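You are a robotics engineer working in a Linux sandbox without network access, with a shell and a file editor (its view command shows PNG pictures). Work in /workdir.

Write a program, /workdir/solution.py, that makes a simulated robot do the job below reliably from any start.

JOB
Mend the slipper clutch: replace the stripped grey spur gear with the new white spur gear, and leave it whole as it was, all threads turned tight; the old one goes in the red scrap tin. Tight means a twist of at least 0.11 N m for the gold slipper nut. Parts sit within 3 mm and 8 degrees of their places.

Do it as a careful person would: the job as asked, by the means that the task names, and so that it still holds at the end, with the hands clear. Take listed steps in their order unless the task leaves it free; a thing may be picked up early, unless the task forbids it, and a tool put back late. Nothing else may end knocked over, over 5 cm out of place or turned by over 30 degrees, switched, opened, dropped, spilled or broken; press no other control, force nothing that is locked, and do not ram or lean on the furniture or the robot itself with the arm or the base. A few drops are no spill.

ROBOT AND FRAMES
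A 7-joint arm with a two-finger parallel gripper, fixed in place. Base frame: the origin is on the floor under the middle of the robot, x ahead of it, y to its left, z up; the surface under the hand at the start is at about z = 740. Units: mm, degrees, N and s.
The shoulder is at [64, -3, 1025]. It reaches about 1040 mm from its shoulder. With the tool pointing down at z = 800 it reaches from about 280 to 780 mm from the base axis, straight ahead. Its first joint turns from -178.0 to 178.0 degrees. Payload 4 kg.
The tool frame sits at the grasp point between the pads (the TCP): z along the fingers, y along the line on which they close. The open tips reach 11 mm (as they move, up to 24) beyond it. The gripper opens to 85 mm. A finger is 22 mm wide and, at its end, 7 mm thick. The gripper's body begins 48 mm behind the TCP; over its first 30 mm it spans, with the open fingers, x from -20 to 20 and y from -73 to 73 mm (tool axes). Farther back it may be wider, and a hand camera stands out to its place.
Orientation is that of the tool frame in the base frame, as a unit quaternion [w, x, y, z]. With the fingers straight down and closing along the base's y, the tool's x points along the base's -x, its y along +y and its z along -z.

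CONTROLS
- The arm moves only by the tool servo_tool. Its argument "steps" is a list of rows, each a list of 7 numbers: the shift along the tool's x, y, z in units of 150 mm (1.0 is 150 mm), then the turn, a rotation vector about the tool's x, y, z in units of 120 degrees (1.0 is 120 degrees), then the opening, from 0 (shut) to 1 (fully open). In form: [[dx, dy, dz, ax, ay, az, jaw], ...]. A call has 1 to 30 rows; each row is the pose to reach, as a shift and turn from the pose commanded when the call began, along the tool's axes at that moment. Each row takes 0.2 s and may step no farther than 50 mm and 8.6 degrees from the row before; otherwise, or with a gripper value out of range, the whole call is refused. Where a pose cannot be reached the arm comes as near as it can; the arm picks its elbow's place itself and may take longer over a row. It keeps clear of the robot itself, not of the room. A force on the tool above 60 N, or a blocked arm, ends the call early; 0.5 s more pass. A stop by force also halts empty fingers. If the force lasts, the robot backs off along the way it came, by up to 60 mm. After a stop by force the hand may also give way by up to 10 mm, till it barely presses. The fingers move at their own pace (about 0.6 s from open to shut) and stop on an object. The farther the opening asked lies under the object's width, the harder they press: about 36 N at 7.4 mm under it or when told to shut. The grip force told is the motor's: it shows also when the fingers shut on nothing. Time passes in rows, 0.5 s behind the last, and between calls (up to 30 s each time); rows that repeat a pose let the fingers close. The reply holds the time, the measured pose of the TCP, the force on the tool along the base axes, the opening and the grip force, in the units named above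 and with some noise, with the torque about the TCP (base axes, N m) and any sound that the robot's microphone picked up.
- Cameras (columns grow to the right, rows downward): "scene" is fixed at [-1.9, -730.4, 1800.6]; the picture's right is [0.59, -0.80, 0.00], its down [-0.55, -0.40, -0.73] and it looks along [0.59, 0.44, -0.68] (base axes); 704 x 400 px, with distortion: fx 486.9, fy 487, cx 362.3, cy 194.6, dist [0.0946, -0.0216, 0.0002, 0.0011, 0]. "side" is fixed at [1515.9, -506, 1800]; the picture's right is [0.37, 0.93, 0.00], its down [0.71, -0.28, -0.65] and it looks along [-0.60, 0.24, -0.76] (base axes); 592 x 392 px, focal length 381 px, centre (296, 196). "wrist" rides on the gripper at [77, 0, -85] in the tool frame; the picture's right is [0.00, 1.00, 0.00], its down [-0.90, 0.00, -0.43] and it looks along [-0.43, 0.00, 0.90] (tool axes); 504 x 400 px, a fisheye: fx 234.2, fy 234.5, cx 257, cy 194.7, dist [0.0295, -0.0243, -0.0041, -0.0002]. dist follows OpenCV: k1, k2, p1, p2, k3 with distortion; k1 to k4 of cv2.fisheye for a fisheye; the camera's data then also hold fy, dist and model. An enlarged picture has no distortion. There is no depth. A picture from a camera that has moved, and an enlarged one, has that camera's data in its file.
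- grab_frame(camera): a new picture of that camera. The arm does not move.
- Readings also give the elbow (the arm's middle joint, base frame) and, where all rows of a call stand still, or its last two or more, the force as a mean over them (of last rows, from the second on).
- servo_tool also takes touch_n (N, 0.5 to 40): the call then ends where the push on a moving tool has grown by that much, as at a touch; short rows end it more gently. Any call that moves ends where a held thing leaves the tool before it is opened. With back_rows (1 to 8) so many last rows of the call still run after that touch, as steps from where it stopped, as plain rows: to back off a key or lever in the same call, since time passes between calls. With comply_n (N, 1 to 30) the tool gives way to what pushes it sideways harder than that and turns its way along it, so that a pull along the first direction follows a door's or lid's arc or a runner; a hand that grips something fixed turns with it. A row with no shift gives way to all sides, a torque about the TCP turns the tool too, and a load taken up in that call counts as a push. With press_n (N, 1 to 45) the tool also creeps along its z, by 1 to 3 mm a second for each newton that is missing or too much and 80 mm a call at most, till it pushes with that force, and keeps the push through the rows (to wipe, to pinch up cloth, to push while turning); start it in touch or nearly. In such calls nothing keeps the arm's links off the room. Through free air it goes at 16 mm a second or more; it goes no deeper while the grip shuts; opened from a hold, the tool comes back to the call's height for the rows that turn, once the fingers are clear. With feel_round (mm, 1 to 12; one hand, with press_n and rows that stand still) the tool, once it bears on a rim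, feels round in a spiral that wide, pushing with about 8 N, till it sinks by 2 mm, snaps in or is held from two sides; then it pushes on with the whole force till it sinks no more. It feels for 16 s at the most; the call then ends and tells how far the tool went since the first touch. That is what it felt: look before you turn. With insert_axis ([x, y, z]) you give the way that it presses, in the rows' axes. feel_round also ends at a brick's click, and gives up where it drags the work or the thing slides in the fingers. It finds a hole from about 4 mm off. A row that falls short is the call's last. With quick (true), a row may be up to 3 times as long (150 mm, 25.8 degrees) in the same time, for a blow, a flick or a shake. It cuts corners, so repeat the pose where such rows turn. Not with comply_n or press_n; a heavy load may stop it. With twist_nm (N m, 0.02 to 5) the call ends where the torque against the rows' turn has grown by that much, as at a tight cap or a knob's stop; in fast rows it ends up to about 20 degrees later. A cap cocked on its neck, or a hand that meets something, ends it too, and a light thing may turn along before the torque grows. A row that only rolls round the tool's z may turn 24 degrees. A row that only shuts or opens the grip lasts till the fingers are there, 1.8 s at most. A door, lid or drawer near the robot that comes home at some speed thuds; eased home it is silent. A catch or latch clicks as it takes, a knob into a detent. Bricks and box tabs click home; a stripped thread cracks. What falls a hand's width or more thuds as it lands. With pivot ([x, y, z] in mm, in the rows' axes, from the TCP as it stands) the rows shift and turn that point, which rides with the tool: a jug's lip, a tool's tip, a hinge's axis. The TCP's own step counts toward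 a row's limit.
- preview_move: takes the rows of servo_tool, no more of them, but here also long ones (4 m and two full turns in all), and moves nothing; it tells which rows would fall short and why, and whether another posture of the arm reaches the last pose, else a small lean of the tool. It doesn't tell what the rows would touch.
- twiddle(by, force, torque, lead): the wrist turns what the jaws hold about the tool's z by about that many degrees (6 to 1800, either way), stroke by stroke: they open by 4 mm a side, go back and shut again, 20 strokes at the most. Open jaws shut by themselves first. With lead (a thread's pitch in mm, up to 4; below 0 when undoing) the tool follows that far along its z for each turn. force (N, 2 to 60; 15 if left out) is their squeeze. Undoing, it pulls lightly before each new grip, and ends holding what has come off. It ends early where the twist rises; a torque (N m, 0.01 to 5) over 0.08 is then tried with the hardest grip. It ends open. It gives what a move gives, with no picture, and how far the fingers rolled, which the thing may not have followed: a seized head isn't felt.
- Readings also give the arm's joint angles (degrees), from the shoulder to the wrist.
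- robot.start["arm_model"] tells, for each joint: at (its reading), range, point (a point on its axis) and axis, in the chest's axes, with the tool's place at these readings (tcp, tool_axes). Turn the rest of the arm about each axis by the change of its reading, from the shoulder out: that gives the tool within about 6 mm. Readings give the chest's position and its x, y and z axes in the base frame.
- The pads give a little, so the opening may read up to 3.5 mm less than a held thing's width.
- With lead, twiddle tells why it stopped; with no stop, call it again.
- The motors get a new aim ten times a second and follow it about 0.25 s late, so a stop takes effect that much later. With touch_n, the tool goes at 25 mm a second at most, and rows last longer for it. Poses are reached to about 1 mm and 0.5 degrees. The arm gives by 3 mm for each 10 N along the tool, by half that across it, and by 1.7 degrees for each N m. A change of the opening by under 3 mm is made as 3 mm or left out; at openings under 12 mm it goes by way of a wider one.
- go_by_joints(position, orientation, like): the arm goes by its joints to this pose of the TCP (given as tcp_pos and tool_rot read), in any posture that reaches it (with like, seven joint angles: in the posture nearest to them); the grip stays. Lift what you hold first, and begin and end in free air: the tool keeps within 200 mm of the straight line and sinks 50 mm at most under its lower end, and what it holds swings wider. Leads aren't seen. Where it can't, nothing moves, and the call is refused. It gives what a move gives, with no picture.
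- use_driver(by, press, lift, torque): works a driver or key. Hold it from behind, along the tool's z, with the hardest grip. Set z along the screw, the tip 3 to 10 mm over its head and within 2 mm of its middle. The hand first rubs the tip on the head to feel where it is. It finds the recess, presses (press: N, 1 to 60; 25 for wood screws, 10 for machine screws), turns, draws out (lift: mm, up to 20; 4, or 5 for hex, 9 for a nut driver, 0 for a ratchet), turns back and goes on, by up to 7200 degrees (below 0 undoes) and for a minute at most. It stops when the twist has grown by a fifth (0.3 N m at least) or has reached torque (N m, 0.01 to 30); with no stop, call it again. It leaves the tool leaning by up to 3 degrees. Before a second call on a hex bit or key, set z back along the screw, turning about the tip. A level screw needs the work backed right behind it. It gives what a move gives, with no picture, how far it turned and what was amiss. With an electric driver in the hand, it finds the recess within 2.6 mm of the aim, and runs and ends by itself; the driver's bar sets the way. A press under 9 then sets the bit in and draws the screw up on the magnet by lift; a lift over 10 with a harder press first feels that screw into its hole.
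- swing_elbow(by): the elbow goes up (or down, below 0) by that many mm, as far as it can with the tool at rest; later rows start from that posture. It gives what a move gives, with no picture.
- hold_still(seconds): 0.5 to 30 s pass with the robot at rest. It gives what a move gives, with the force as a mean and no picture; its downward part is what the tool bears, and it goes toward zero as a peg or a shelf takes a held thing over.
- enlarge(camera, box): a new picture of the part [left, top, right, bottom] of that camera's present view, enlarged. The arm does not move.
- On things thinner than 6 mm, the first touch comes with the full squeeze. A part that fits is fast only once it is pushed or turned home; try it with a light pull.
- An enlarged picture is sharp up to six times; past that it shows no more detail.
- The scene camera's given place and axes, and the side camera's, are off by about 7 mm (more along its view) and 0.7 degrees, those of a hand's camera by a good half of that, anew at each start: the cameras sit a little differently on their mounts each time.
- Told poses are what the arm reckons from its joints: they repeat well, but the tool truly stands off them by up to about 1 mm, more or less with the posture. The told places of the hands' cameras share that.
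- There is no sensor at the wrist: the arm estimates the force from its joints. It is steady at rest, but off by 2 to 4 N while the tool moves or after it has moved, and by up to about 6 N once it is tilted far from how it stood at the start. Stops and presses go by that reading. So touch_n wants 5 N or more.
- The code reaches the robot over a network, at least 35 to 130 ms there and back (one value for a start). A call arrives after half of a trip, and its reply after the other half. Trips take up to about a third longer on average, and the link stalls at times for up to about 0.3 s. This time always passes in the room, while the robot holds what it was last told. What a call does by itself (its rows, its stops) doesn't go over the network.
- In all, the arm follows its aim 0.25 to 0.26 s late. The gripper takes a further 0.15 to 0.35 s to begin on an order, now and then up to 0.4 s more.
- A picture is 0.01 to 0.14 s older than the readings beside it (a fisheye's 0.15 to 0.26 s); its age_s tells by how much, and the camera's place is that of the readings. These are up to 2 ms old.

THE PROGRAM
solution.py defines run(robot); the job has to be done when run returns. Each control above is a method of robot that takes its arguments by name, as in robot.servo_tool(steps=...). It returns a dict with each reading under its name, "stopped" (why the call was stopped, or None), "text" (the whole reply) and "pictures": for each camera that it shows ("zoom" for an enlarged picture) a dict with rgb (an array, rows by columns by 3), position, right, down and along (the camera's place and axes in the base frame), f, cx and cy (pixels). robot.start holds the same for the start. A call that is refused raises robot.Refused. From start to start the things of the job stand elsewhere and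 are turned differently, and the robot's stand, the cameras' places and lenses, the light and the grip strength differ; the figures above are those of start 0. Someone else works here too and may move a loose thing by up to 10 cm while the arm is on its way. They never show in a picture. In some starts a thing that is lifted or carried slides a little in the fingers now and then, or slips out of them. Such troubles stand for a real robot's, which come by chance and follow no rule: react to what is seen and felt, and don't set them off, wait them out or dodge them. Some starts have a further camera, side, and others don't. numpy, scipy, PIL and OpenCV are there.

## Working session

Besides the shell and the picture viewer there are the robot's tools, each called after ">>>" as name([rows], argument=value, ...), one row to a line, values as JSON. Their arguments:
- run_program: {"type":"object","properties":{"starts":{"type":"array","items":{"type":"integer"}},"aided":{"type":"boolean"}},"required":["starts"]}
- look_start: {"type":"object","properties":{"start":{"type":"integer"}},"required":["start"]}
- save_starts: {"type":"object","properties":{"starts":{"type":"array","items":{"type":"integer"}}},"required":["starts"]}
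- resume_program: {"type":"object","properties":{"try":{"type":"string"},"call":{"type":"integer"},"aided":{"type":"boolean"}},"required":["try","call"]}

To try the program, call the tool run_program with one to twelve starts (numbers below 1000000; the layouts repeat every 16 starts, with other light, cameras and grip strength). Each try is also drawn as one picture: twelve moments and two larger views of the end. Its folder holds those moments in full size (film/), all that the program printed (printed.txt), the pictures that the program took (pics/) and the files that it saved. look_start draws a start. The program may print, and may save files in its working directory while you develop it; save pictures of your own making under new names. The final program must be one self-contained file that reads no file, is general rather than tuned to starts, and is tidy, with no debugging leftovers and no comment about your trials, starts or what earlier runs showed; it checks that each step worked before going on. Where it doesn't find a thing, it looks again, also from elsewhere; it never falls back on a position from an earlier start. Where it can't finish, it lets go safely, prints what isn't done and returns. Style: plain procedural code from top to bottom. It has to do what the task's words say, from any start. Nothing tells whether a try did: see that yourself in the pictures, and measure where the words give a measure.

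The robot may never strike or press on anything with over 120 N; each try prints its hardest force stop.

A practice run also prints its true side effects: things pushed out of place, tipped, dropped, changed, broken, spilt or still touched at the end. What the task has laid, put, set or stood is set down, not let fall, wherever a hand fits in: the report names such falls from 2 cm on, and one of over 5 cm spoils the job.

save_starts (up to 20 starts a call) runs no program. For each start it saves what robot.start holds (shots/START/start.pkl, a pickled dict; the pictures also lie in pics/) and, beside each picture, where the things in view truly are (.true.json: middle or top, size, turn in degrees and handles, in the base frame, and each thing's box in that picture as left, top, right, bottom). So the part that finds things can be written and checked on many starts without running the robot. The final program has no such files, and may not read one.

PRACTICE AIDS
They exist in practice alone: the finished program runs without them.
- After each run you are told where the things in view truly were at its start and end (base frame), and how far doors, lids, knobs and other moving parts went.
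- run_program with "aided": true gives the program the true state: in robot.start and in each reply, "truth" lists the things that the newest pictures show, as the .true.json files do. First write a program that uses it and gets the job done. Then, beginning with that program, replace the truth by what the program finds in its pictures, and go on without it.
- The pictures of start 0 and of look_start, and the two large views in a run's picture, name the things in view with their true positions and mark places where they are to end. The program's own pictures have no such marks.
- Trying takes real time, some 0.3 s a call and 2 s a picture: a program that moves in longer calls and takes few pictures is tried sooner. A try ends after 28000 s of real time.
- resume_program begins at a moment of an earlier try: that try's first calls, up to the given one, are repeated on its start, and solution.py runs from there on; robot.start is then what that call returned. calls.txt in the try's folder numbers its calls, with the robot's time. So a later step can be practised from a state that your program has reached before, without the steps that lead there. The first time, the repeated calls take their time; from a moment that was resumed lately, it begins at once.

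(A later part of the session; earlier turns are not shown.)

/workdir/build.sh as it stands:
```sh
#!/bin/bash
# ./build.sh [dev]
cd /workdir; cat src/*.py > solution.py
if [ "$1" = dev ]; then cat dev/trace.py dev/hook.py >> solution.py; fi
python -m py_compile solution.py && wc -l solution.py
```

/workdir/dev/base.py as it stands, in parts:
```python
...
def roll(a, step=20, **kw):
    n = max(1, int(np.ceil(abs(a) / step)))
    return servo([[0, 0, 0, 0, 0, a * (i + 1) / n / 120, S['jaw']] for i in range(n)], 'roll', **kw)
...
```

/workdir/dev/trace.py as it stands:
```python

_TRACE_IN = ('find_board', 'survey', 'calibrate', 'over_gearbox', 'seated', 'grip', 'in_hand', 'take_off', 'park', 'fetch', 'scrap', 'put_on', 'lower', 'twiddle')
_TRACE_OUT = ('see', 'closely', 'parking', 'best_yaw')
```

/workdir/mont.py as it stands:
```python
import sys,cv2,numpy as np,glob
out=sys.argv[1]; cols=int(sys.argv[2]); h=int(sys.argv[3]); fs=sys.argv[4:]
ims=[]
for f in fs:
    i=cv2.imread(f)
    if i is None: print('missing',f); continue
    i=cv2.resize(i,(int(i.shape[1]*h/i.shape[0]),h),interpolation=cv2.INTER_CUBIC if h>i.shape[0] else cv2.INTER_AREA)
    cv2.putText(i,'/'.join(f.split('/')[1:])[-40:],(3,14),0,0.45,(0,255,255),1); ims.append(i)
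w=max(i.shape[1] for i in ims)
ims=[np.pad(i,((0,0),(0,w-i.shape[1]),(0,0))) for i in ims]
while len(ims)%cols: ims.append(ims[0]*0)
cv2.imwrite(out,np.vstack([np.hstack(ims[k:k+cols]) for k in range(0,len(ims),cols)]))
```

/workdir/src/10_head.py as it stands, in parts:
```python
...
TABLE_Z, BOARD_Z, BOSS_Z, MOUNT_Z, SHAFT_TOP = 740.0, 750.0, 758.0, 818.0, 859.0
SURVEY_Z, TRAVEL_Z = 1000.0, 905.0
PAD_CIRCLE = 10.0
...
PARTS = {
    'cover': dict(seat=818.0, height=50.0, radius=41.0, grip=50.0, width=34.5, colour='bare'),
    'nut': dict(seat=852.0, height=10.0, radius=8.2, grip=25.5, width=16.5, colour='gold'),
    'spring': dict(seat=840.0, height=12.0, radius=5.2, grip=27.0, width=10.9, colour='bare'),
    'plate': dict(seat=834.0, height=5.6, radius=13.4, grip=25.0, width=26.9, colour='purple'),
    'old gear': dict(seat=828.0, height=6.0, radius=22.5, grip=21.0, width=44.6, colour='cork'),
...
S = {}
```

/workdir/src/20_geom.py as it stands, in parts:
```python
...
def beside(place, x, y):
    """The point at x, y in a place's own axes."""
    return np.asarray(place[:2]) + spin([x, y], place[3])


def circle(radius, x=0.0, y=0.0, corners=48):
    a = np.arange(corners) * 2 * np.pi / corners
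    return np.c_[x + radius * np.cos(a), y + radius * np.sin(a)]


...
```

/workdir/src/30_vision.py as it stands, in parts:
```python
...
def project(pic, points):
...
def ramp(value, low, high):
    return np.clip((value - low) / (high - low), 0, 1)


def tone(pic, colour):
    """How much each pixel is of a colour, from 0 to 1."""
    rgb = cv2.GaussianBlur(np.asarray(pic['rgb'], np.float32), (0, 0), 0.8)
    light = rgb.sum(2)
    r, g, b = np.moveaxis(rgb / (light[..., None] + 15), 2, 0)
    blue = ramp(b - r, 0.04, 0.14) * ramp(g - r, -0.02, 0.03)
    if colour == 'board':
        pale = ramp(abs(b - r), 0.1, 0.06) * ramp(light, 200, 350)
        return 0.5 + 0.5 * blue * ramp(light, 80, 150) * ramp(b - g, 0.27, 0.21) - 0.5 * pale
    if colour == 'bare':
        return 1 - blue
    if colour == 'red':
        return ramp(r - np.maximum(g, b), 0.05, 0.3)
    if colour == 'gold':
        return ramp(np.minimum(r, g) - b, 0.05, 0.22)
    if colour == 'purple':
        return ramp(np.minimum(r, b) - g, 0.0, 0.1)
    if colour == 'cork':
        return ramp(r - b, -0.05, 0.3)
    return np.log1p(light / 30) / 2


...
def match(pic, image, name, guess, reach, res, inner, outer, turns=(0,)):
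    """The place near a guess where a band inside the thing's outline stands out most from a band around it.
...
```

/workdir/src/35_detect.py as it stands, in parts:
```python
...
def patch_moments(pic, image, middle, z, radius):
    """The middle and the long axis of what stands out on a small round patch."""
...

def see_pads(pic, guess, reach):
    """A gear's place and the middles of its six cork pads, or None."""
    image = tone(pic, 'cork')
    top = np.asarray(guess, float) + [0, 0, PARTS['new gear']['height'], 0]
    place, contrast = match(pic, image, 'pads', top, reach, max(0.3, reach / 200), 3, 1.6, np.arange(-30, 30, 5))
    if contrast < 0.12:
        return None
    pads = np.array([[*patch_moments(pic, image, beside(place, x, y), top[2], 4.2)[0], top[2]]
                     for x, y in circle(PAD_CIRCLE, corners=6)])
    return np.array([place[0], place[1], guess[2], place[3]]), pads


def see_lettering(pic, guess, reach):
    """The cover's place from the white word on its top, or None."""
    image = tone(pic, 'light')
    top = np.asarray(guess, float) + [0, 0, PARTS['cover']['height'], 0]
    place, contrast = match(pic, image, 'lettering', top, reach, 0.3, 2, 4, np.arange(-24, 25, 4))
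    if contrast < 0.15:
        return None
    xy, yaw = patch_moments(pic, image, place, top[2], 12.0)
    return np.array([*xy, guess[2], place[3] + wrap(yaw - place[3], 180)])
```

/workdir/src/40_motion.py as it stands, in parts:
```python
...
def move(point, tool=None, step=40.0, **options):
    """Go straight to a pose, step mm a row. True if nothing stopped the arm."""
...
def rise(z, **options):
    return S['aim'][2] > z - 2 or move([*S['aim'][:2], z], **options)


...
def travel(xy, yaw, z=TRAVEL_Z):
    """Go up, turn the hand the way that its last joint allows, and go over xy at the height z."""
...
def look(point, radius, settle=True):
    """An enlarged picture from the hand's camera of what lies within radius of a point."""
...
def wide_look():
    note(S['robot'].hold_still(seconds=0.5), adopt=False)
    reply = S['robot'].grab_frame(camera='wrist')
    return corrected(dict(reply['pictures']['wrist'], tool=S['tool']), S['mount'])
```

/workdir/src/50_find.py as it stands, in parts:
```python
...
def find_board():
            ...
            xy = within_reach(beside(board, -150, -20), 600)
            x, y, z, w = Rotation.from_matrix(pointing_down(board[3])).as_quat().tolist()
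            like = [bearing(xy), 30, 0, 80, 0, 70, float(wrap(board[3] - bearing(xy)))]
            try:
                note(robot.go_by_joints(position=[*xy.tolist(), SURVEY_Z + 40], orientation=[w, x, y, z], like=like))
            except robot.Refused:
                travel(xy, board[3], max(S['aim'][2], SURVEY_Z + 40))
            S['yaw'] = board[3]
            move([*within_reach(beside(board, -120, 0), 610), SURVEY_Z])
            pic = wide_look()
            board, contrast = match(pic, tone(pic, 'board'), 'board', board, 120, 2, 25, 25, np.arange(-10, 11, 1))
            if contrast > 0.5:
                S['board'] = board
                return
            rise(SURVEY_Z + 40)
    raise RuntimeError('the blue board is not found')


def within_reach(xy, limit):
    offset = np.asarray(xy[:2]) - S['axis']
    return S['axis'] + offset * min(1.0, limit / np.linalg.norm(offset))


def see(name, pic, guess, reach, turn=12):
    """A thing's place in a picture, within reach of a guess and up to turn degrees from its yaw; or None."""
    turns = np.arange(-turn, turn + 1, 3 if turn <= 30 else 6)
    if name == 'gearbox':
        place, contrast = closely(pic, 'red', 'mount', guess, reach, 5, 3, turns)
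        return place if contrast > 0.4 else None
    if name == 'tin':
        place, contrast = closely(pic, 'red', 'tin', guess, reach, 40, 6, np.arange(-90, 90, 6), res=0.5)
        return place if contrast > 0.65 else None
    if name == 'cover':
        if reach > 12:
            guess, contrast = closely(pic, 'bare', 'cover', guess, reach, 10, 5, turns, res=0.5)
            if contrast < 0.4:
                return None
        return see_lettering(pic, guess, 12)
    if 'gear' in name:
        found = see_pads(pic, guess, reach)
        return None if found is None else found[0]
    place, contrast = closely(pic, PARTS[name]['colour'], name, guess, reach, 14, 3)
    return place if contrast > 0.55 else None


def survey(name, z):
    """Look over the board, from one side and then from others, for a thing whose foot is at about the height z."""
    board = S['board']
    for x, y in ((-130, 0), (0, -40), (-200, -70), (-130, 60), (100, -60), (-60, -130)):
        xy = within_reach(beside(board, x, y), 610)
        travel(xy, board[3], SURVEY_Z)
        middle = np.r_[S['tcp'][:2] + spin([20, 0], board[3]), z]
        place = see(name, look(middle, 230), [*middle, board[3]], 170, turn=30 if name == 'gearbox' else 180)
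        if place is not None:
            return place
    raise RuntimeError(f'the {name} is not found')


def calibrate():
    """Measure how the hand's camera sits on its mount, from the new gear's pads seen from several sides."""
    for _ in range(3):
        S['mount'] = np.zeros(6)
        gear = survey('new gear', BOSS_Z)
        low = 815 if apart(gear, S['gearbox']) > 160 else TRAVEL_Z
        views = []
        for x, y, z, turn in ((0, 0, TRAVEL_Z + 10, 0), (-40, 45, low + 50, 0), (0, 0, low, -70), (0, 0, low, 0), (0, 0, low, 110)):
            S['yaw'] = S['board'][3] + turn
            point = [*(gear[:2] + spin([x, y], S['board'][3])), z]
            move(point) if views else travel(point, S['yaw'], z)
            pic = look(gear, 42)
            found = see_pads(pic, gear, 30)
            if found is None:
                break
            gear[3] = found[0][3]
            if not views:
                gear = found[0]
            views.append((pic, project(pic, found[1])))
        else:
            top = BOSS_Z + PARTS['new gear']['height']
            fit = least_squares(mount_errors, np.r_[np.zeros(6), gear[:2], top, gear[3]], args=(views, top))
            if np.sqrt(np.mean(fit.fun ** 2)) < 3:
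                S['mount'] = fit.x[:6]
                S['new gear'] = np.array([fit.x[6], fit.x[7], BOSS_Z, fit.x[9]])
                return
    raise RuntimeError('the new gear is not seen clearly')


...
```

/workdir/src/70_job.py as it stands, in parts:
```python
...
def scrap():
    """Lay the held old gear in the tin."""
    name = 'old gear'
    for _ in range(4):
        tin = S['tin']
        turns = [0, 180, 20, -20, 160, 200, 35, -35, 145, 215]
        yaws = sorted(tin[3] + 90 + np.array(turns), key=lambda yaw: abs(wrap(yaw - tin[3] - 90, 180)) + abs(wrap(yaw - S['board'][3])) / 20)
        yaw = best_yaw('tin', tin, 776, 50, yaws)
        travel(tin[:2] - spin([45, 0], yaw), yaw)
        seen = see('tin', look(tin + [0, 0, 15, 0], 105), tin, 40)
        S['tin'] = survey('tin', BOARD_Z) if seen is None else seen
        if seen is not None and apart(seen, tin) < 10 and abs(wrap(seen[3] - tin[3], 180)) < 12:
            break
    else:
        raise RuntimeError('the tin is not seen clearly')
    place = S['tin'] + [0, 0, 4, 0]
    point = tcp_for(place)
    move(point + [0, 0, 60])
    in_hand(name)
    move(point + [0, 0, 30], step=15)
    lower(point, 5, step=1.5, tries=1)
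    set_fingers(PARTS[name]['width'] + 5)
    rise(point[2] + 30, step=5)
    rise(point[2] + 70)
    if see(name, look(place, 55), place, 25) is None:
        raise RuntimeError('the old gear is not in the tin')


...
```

View /workdir/m.png

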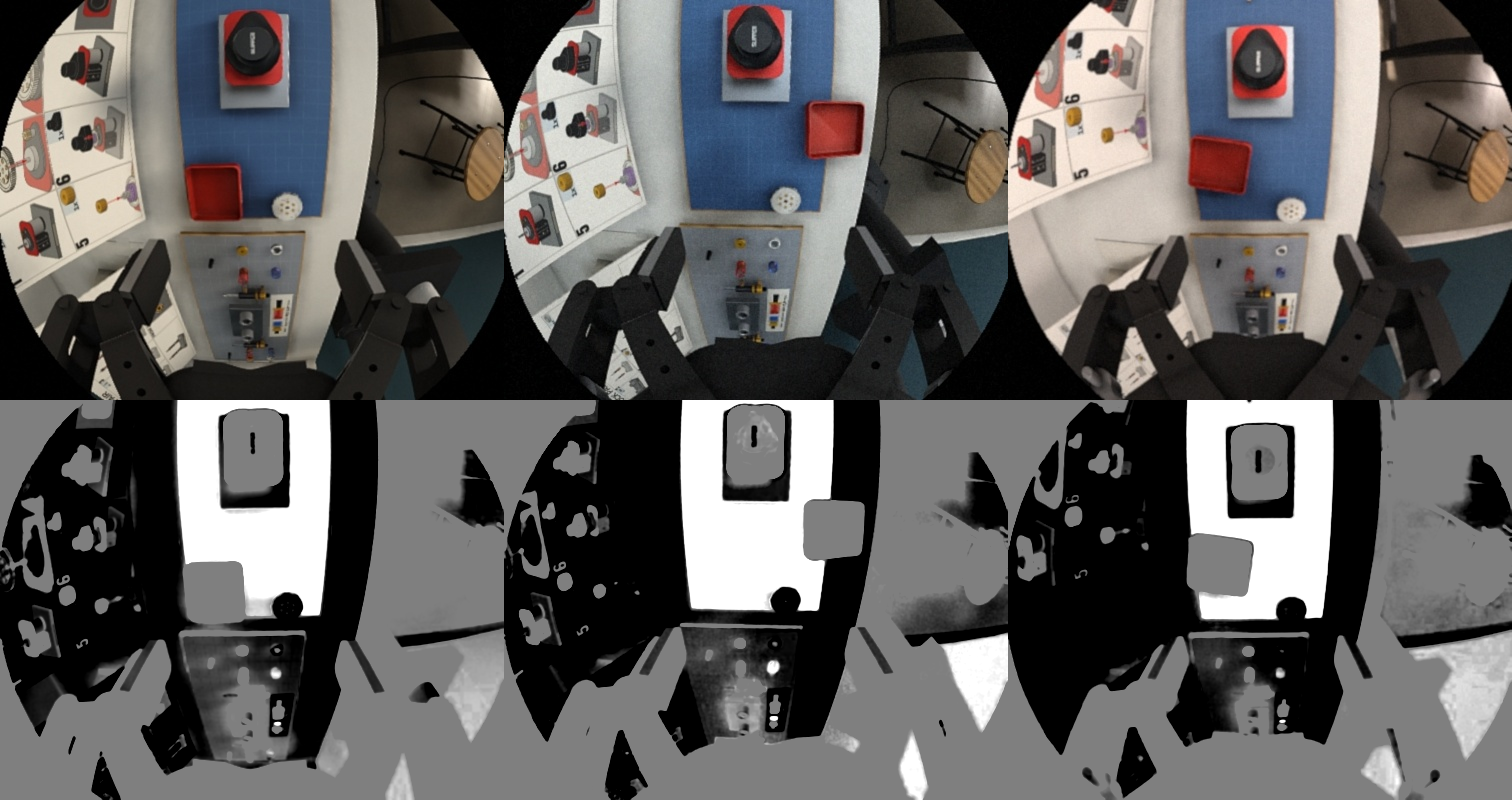

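```bash
cd /workdir && python - <<'EOF'
s=open('src/50_find.py').read()
s=s.replace("""            move([*within_reach(beside(board, -120, 0), 610), SURVEY_Z])
            pic = wide_look()
            board, contrast = match(pic, tone(pic, 'board'), 'board', board, 120, 2, 25, 25, np.arange(-10, 11, 1))
            if contrast > 0.5:
                S['board'] = board
                return
            rise(SURVEY_Z + 40)
    raise RuntimeError('the blue board is not found')
""","""            if measure_board(board):
                return
            rise(SURVEY_Z + 40)
    raise RuntimeError('the blue board is not found')


def measure_board(guess):
    travel(within_reach(beside(guess, -110, 0), 610), guess[3], SURVEY_Z)
    pic = wide_look()
    board, contrast = match(pic, tone(pic, 'board'), 'board', guess, 120, 2, 25, 25, np.arange(-10, 11, 1))
    if contrast > 0.28:
        S['board'] = board
    return contrast > 0.28
""").replace("((-130, 0), (0, -40)","((-110, 0), (0, -40)")
open('src/50_find.py','w').write(s)
s=open('src/70_job.py').read()
s=s.replace("""    S['tin'] = survey('tin', BOARD_Z)
    for name in ('cover'""","""    measure_board(S['board'])
    S['gearbox'] = survey('gearbox', MOUNT_Z)
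    S['tin'] = survey('tin', BOARD_Z)
    for name in ('cover'""")
open('src/70_job.py','w').write(s)
EOF
./build.sh dev
```

```text
850 solution.py
```

>>> run_program(starts=[0,1,3], aided=true)

```text
start 0: the program ran to its end; ended at 111 s after 104 calls; force stops 0; side effects: none; picture: runs/018_start0/film.png
truly, at the start (base frame, mm): new white spur gear middle [350.0, 385.0, 761.0], turned 0.0 degrees; black gear cover middle [569.0, 433.0, 843.0], turned 0.0 degrees; red scrap tin top [374.0, 495.0, 754.0], turned 0.0 degrees; white spring divider middle [262.0, 398.0, 753.0], turned 0.0 degrees; short blue spring middle [209.0, 398.0, 758.0], turned 0.0 degrees; gold spring cup middle [262.0, 458.0, 754.0], turned 0.0 degrees; long red spring middle [209.0, 458.0, 765.0], turned 0.0 degrees; red scrap tin middle [374.0, 495.0, 759.0], turned 0.0 degrees; gold shock body middle [155.0, 455.0, 767.0], turned 0.0 degrees; black rod end middle [235.0, 516.0, 761.0], turned 0.0 degrees; test gearbox middle [562.0, 433.0, 804.0], turned 0.0 degrees; blue parts board middle [562.0, 433.0, 751.0], turned 0.0 degrees; shock stand middle [52.0, 458.0, 767.0], turned 0.0 degrees; grey parts board middle [52.0, 458.0, 753.0], turned 0.0 degrees
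truly, at the end (base frame, mm): new white spur gear middle [350.0, 385.0, 761.0], turned 0.0 degrees; black gear cover middle [569.0, 433.0, 843.0], turned 0.0 degrees; red scrap tin top [374.0, 495.0, 754.0], turned 0.0 degrees; test gearbox middle [562.0, 433.0, 804.0], turned 0.0 degrees; blue parts board middle [562.0, 433.0, 751.0], turned 0.0 degrees; parts tub middle [1030.0, 390.0, 979.0], turned 90.0 degrees; parts tub lid middle [1030.0, 390.0, 996.0], turned 90.0 degrees; red scrap tin middle [374.0, 495.0, 759.0], turned 0.0 degrees; parts tub middle [1030.0, 490.0, 979.0], turned 100.0 degrees; parts tub lid middle [1030.0, 490.0, 996.0], turned 100.0 degrees; slipper clutch leaflet middle [533.0, 715.0, 873.0], turned -3.0 degrees; parts tub middle [1030.0, 590.0, 979.0], turned 110.0 degrees; parts tub lid middle [1030.0, 590.0, 996.0], turned 110.0 degrees
Not done: the new gear is not seen clearly
sim 110.9 real 42 pics 32

start 1: the program ran to its end; ended at 32 s after 26 calls; force stops 0; side effects: none; picture: runs/018_start1/film.png
truly, at the start (base frame, mm): new white spur gear middle [555.0, 60.0, 761.0], turned -45.0 degrees; black gear cover middle [744.0, -61.0, 843.0], turned -45.0 degrees; red scrap tin top [589.0, -66.0, 753.0], turned 49.0 degrees; red scrap tin middle [588.0, -66.0, 758.0], turned 49.0 degrees; white spring divider middle [502.0, 131.0, 753.0], turned -45.0 degrees; short blue spring middle [465.0, 169.0, 758.0], turned -45.0 degrees; gold spring cup middle [545.0, 174.0, 754.0], turned -45.0 degrees; long red spring middle [507.0, 211.0, 765.0], turned -45.0 degrees; gold shock body middle [467.0, 247.0, 767.0], turned -45.0 degrees; test gearbox middle [739.0, -56.0, 804.0], turned -45.0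 degrees; black rod end middle [566.0, 234.0, 761.0], turned -45.0 degrees; blue parts board middle [739.0, -56.0, 751.0], turned -45.0 degrees; shock stand middle [396.0, 322.0, 767.0], turned -45.0 degrees
truly, at the end (base frame, mm): new white spur gear middle [555.0, 60.0, 761.0], turned -45.0 degrees; black gear cover middle [744.0, -61.0, 843.0], turned -45.0 degrees; red scrap tin top [589.0, -66.0, 753.0], turned 49.0 degrees; red scrap tin middle [588.0, -66.0, 758.0], turned 49.0 degrees; test gearbox middle [739.0, -56.0, 804.0], turned -45.0 degrees; blue parts board middle [739.0, -56.0, 751.0], turned -45.0 degrees; white spring divider middle [502.0, 131.0, 753.0], turned -45.0 degrees; gold spring cup middle [545.0, 174.0, 754.0], turned -45.0 degrees; short blue spring middle [465.0, 169.0, 758.0], turned -45.0 degrees; long red spring middle [507.0, 211.0, 765.0], turned -45.0 degrees; gold shock body middle [467.0, 247.0, 767.0], turned -45.0 degrees
Not done: the new gear is not found
sim 32.2 real 11 pics 8

start 3: the program ran to its end; ended at 26 s after 26 calls; force stops 0; side effects: none; picture: runs/018_start3/film.png
truly, at the start (base frame, mm): new white spur gear middle [385.0, -350.0, 761.0], turned -90.0 degrees; black gear cover middle [433.0, -569.0, 843.0], turned -90.0 degrees; red scrap tin top [496.0, -428.0, 754.0], turned 170.0 degrees
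truly, at the end (base frame, mm): new white spur gear middle [385.0, -350.0, 761.0], turned -90.0 degrees; black gear cover middle [433.0, -569.0, 843.0], turned -90.0 degrees; red scrap tin top [496.0, -428.0, 754.0], turned 170.0 degrees; test gearbox middle [433.0, -562.0, 804.0], turned -90.0 degrees; blue parts board middle [433.0, -562.0, 751.0], turned -90.0 degrees; red scrap tin middle [496.0, -428.0, 759.0], turned 170.0 degrees; white spring divider middle [398.0, -262.0, 753.0], turned -90.0 degrees; gold spring cup middle [458.0, -262.0, 754.0], turned -90.0 degrees; short blue spring middle [398.0, -209.0, 758.0], turned -90.0 degrees; long red spring middle [458.0, -209.0, 765.0], turned -90.0 degrees; black rod end middle [516.0, -235.0, 761.0], turned -90.0 degrees; slipper clutch leaflet middle [694.0, -650.0, 873.0], turned -94.0 degrees; gold shock body middle [455.0, -155.0, 767.0], turned -90.0 degrees
Not done: the new gear is not found
sim 25.7 real 10 pics 8
```

```bash
cd /workdir && grep -v ' \. ' runs/018_start1/log.txt | cut -c1-150 | head -24; python mont.py m.png 4 450 runs/018_start1/v00[1-4].jpg runs/018_start0/v00[2-9].jpg
```

```text
   0.0 find_board 
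  12.7   PIC 0 tcp [653.1  15.9 999.9] yaw -44.3 {'new': (555.0, 60.0, 761.0, -45.0, 0), 'cover': (744.0, -61.0, 843.0, -45.0, 0), 'box': (739.0, -56.
  12.7 <- find_board None  
  12.7 survey gearbox 818.00
  15.0   PIC 1 tcp [665.4  13.8 999.8] yaw -44.3 {}
  15.0   closely <pic 1> red mount [679.91 -0.37 818.00 -44.31] 170 5 3 <arr> -> [[741.35 -61.26 818.   -45.12] 0.69]  
  15.0   see gearbox <pic 1> [679.91 -0.37 818.00 -44.31] 170 turn=30 -> [741.35 -61.26 818.   -45.12]  
  15.0 <- survey [741.35 -61.26 818.   -45.12]  
  15.0 calibrate 
  15.0   survey new gear 758.00
  17.3     PIC 2 tcp [666.3  13.1 999.7] yaw -44.3 {}
  17.3     see new gear <pic 2> [680.61 -0.97 758.00 -44.31] 170 turn=180 -> None  
  19.8     PIC 3 tcp [ 663.9  -84.8 1000.1] yaw -44.3 {}
  19.8     see new gear <pic 3> [678.11 -98.77 758.00 -44.31] 170 turn=180 -> None  
  23.3     PIC 4 tcp [553.2  25.4 999.6] yaw -44.2 {}
  23.3     see new gear <pic 4> [567.51 11.33 758.00 -44.31] 170 turn=180 -> None  
  26.0     PIC 5 tcp [666.2  66.3 999.9] yaw -44.2 {}
  26.0     see new gear <pic 5> [680.81 52.43 758.00 -44.31] 170 turn=180 -> None  
  29.9     PIC 6 tcp [ 652.9 -146.5  999.8] yaw -44.2 {}
  29.9     see new gear <pic 6> [667.21 -160.47 758.00 -44.31] 170 turn=180 -> None  
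  32.2     PIC 7 tcp [ 611.  -114.4  999.7] yaw -44.2 {}
  32.2     see new gear <pic 7> [625.21 -128.47 758.00 -44.31] 170 turn=180 -> None  
```

View /workdir/m.png

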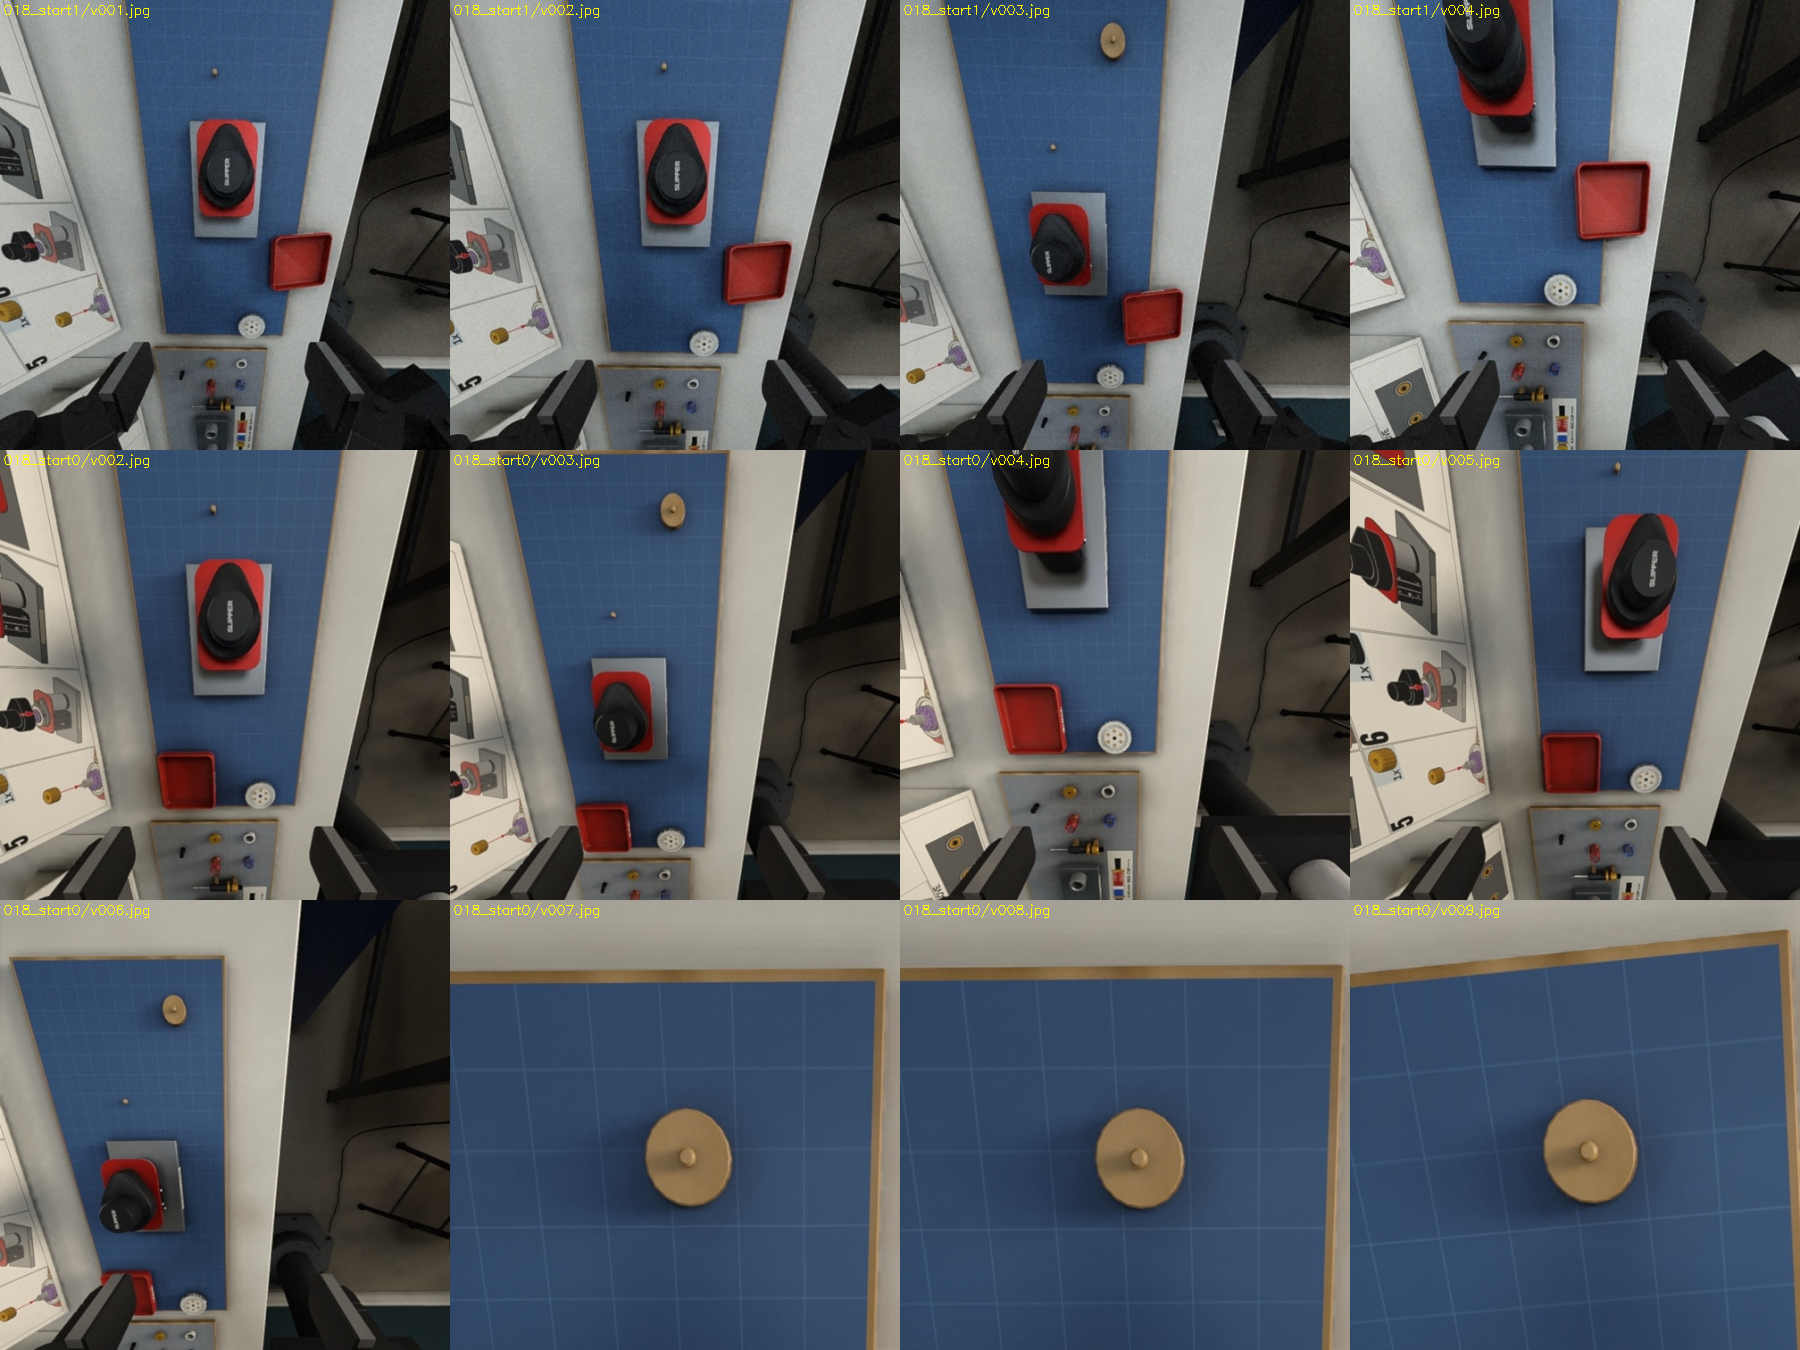

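```bash
cd /workdir && python - <<'EOF'
s=open('src/30_vision.py').read()
s=s.replace("""    if colour == 'red':""","""    if colour == 'grey':
        return ramp(np.maximum(abs(b - r), abs(g - r)), 0.14, 0.07) * ramp(light, 100, 200)
    if colour == 'black':
        return (1 - blue) * ramp(light, 260, 150)
    if colour == 'red':""")
open('src/30_vision.py','w').write(s)

s=open('src/35_detect.py').read()
i=s.index('def see_pads'); j=s.index('def see_lettering')
s=s[:i]+'''def sample(pic, image, points):
    uv = project(pic, points).astype(np.float32)[None]
    return cv2.remap(cv2.blur(image.astype(np.float32), (5, 5)), uv[..., 0], uv[..., 1], cv2.INTER_LINEAR)[0]


def see_pads(name, pic, guess, reach):
    """A gear's place and the middles of its six cork pads, or None. Only the new gear is lighter than its pads."""
    image = tone(pic, 'cork')
    top = np.asarray(guess, float) + [0, 0, PARTS[name]['height'], 0]
    place, _ = match(pic, image, 'pads', top, reach, 0.3, 3, 1.6, np.arange(-30, 30, 5))
    ring = np.array([[*beside(place, x, y), top[2]] for x, y in circle(PAD_CIRCLE, corners=12)])
    cork, green = sample(pic, image, ring), sample(pic, pic['rgb'][..., 1], ring)
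    white = np.median(green[::2]) < 0.92 * np.median(green[1::2])
    if np.sort(cork[::2] - np.maximum(cork[1::2], np.roll(cork[1::2], 1)))[2] < 0.1 or white != (name == 'new gear'):
        return None
    pads = np.array([[*patch_moments(pic, image, pad, top[2], 4.2)[0], top[2]] for pad in ring[::2]])
    return np.array([place[0], place[1], guess[2], place[3]]), pads


'''+s[j:]
open('src/35_detect.py','w').write(s)

s=open('src/50_find.py').read()
s=s.replace("see_pads(pic, guess, reach)","see_pads(name, pic, guess, reach)").replace("see_pads(pic, gear, 30)","see_pads('new gear', pic, gear, 25)")
i=s.index('def survey'); j=s.index('def calibrate')
s=s[:i]+'''def survey(name, z):
    """Look over the board, from one side and then from others, for a thing whose foot is at about the height z."""
    board = S['board']
    shape, colour, radius, turns = {
        'gearbox': ('mount', 'red', 52, np.arange(-40, 41, 8)),
        'tin': ('tin', 'red', 60, np.arange(-90, 90, 10)),
        'cover': ('cover', 'black', 41, np.arange(-180, 180, 15)),
    }.get(name) or (name, 'grey' if 'gear' in name else PARTS[name]['colour'], PARTS[name]['radius'], (0,))
    for x, y in ((-110, 0), (0, -40), (-200, -70), (-130, 60), (100, -60), (-60, -130)):
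        travel(within_reach(beside(board, x, y), 610), board[3], SURVEY_Z)
        pic = wide_look()
        image = tone(pic, colour)
        for _ in range(4):
            guess, contrast = match(pic, image, shape, [*S['tcp'][:2], z, board[3]], 200, 1.2, 5 if name == 'gearbox' else 40, 5, turns)
            if contrast < 0.3:
                break
            place = see(name, look(guess, radius + 30, settle=False), guess, 15)
            if place is not None:
                return place
            u, v = project(pic, guess[:3]).astype(int).tolist()
            cv2.circle(image, (u, v), int(0.8 * radius * pic['f'] / (pic['position'][2] - z)) + 2, 0.0, -1)
    raise RuntimeError(f'the {name} is not found')


'''+s[j:]
open('src/50_find.py','w').write(s)
EOF
./build.sh dev
```

```text
872 solution.py
```

>>> run_program(starts=[0,1,3], aided=true)

```text
start 0: the program ran to its end; ended at 337 s after 122 calls; force stops 0; side effects: sp plate is still touched; picture: runs/019_start0/film.png
truly, at the start (base frame, mm): new white spur gear middle [350.0, 385.0, 761.0], turned 0.0 degrees; black gear cover middle [569.0, 433.0, 843.0], turned 0.0 degrees; red scrap tin top [374.0, 495.0, 754.0], turned 0.0 degrees; white spring divider middle [262.0, 398.0, 753.0], turned 0.0 degrees; short blue spring middle [209.0, 398.0, 758.0], turned 0.0 degrees; gold spring cup middle [262.0, 458.0, 754.0], turned 0.0 degrees; long red spring middle [209.0, 458.0, 765.0], turned 0.0 degrees; red scrap tin middle [374.0, 495.0, 759.0], turned 0.0 degrees; gold shock body middle [155.0, 455.0, 767.0], turned 0.0 degrees; black rod end middle [235.0, 516.0, 761.0], turned 0.0 degrees; test gearbox middle [562.0, 433.0, 804.0], turned 0.0 degrees; blue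 parts board middle [562.0, 433.0, 751.0], turned 0.0 degrees; shock stand middle [52.0, 458.0, 767.0], turned 0.0 degrees; grey parts board middle [52.0, 458.0, 753.0], turned 0.0 degrees
truly, at the end (base frame, mm): new white spur gear middle [350.0, 385.0, 761.0], turned 0.0 degrees; purple pressure plate middle [561.0, 433.0, 913.0], turned 0.0 degrees; slipper spring middle [630.0, 349.0, 756.0], turned -91.0 degrees; gold slipper nut middle [472.0, 519.0, 755.0], turned 165.0 degrees; black gear cover middle [436.0, 402.0, 775.0], turned 175.0 degrees; stripped grey spur gear middle [562.0, 434.0, 831.0], turned 0.0 degrees; red scrap tin top [374.0, 495.0, 754.0], turned 0.0 degrees; test gearbox middle [562.0, 433.0, 804.0], turned 0.0 degrees; blue parts board middle [562.0, 433.0, 751.0], turned 0.0 degrees; red scrap tin middle [374.0, 495.0, 759.0], turned 0.0 degrees; slipper clutch leaflet middle [533.0, 715.0, 873.0], turned -3.0 degrees; gold spring cup middle [262.0, 458.0, 754.0], turned 0.0 degrees; white spring divider middle [262.0, 398.0, 753.0], turned 0.0 degrees; long red spring middle [209.0, 458.0, 765.0], turned 0.0 degrees; short blue spring middle [209.0, 398.0, 758.0], turned 0.0 degrees; gold shock body middle [155.0, 455.0, 767.0], turned 0.0 degrees
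Not done: there is no room for the plate
sim 336.9 real 190 pics 33

start 1: the program ran to its end; ended at 711 s after 278 calls; force stops 0; side effects: none; picture: runs/019_start1/film.png
truly, at the start (base frame, mm): new white spur gear middle [555.0, 60.0, 761.0], turned -45.0 degrees; black gear cover middle [744.0, -61.0, 843.0], turned -45.0 degrees; red scrap tin top [589.0, -66.0, 753.0], turned 49.0 degrees; red scrap tin middle [588.0, -66.0, 758.0], turned 49.0 degrees; white spring divider middle [502.0, 131.0, 753.0], turned -45.0 degrees; short blue spring middle [465.0, 169.0, 758.0], turned -45.0 degrees; gold spring cup middle [545.0, 174.0, 754.0], turned -45.0 degrees; long red spring middle [507.0, 211.0, 765.0], turned -45.0 degrees; gold shock body middle [467.0, 247.0, 767.0], turned -45.0 degrees; test gearbox middle [739.0, -56.0, 804.0], turned -45.0 degrees; black rod end middle [566.0, 234.0, 761.0], turned -45.0 degrees; blue parts board middle [739.0, -56.0, 751.0], turned -45.0 degrees; shock stand middle [396.0, 322.0, 767.0], turned -45.0 degrees
truly, at the end (base frame, mm): new white spur gear middle [740.0, -56.0, 831.0], turned -104.0 degrees; black gear cover middle [744.0, -61.0, 843.0], turned -44.0 degrees; stripped grey spur gear middle [586.0, -71.0, 756.0], turned -38.0 degrees; red scrap tin top [588.0, -68.0, 753.0], turned 48.0 degrees; test gearbox middle [739.0, -56.0, 804.0], turned -45.0 degrees; blue parts board middle [739.0, -56.0, 751.0], turned -45.0 degrees; red scrap tin middle [587.0, -68.0, 758.0], turned 48.0 degrees; slipper clutch leaflet middle [933.0, 183.0, 873.0], turned -40.0 degrees; gold spring cup middle [545.0, 174.0, 754.0], turned -45.0 degrees; white spring divider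 middle [502.0, 131.0, 753.0], turned -45.0 degrees; black rod end middle [566.0, 234.0, 761.0], turned -45.0 degrees; long red spring middle [507.0, 211.0, 765.0], turned -45.0 degrees; short blue spring middle [465.0, 169.0, 758.0], turned -45.0 degrees; gold shock body middle [467.0, 247.0, 767.0], turned -45.0 degrees
Done.
sim 710.8 real 412 pics 69

start 3: the program ran to its end; ended at 335 s after 121 calls; force stops 0; side effects: sp plate is still touched; picture: runs/019_start3/film.png
truly, at the start (base frame, mm): new white spur gear middle [385.0, -350.0, 761.0], turned -90.0 degrees; black gear cover middle [433.0, -569.0, 843.0], turned -90.0 degrees; red scrap tin top [496.0, -428.0, 754.0], turned 170.0 degrees
truly, at the end (base frame, mm): new white spur gear middle [385.0, -350.0, 761.0], turned -90.0 degrees; purple pressure plate middle [434.0, -562.0, 911.0], turned -90.0 degrees; slipper spring middle [351.0, -609.0, 756.0], turned 179.0 degrees; gold slipper nut middle [351.0, -489.0, 755.0], turned 84.0 degrees; black gear cover middle [386.0, -432.0, 775.0], turned 179.0 degrees; stripped grey spur gear middle [433.0, -562.0, 831.0], turned -90.0 degrees; red scrap tin top [496.0, -428.0, 754.0], turned 170.0 degrees; test gearbox middle [433.0, -562.0, 804.0], turned -90.0 degrees; blue parts board middle [433.0, -562.0, 751.0], turned -90.0 degrees; red scrap tin middle [496.0, -428.0, 759.0], turned 170.0 degrees; slipper clutch leaflet middle [694.0, -650.0, 873.0], turned -94.0 degrees; gold spring cup middle [458.0, -262.0, 754.0], turned -90.0 degrees; white spring divider middle [398.0, -262.0, 753.0], turned -90.0 degrees; black rod end middle [516.0, -235.0, 761.0], turned -90.0 degrees; long red spring middle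 [458.0, -209.0, 765.0], turned -90.0 degrees; short blue spring middle [398.0, -209.0, 758.0], turned -90.0 degrees
Not done: there is no room for the plate
sim 335.4 real 207 pics 32
```

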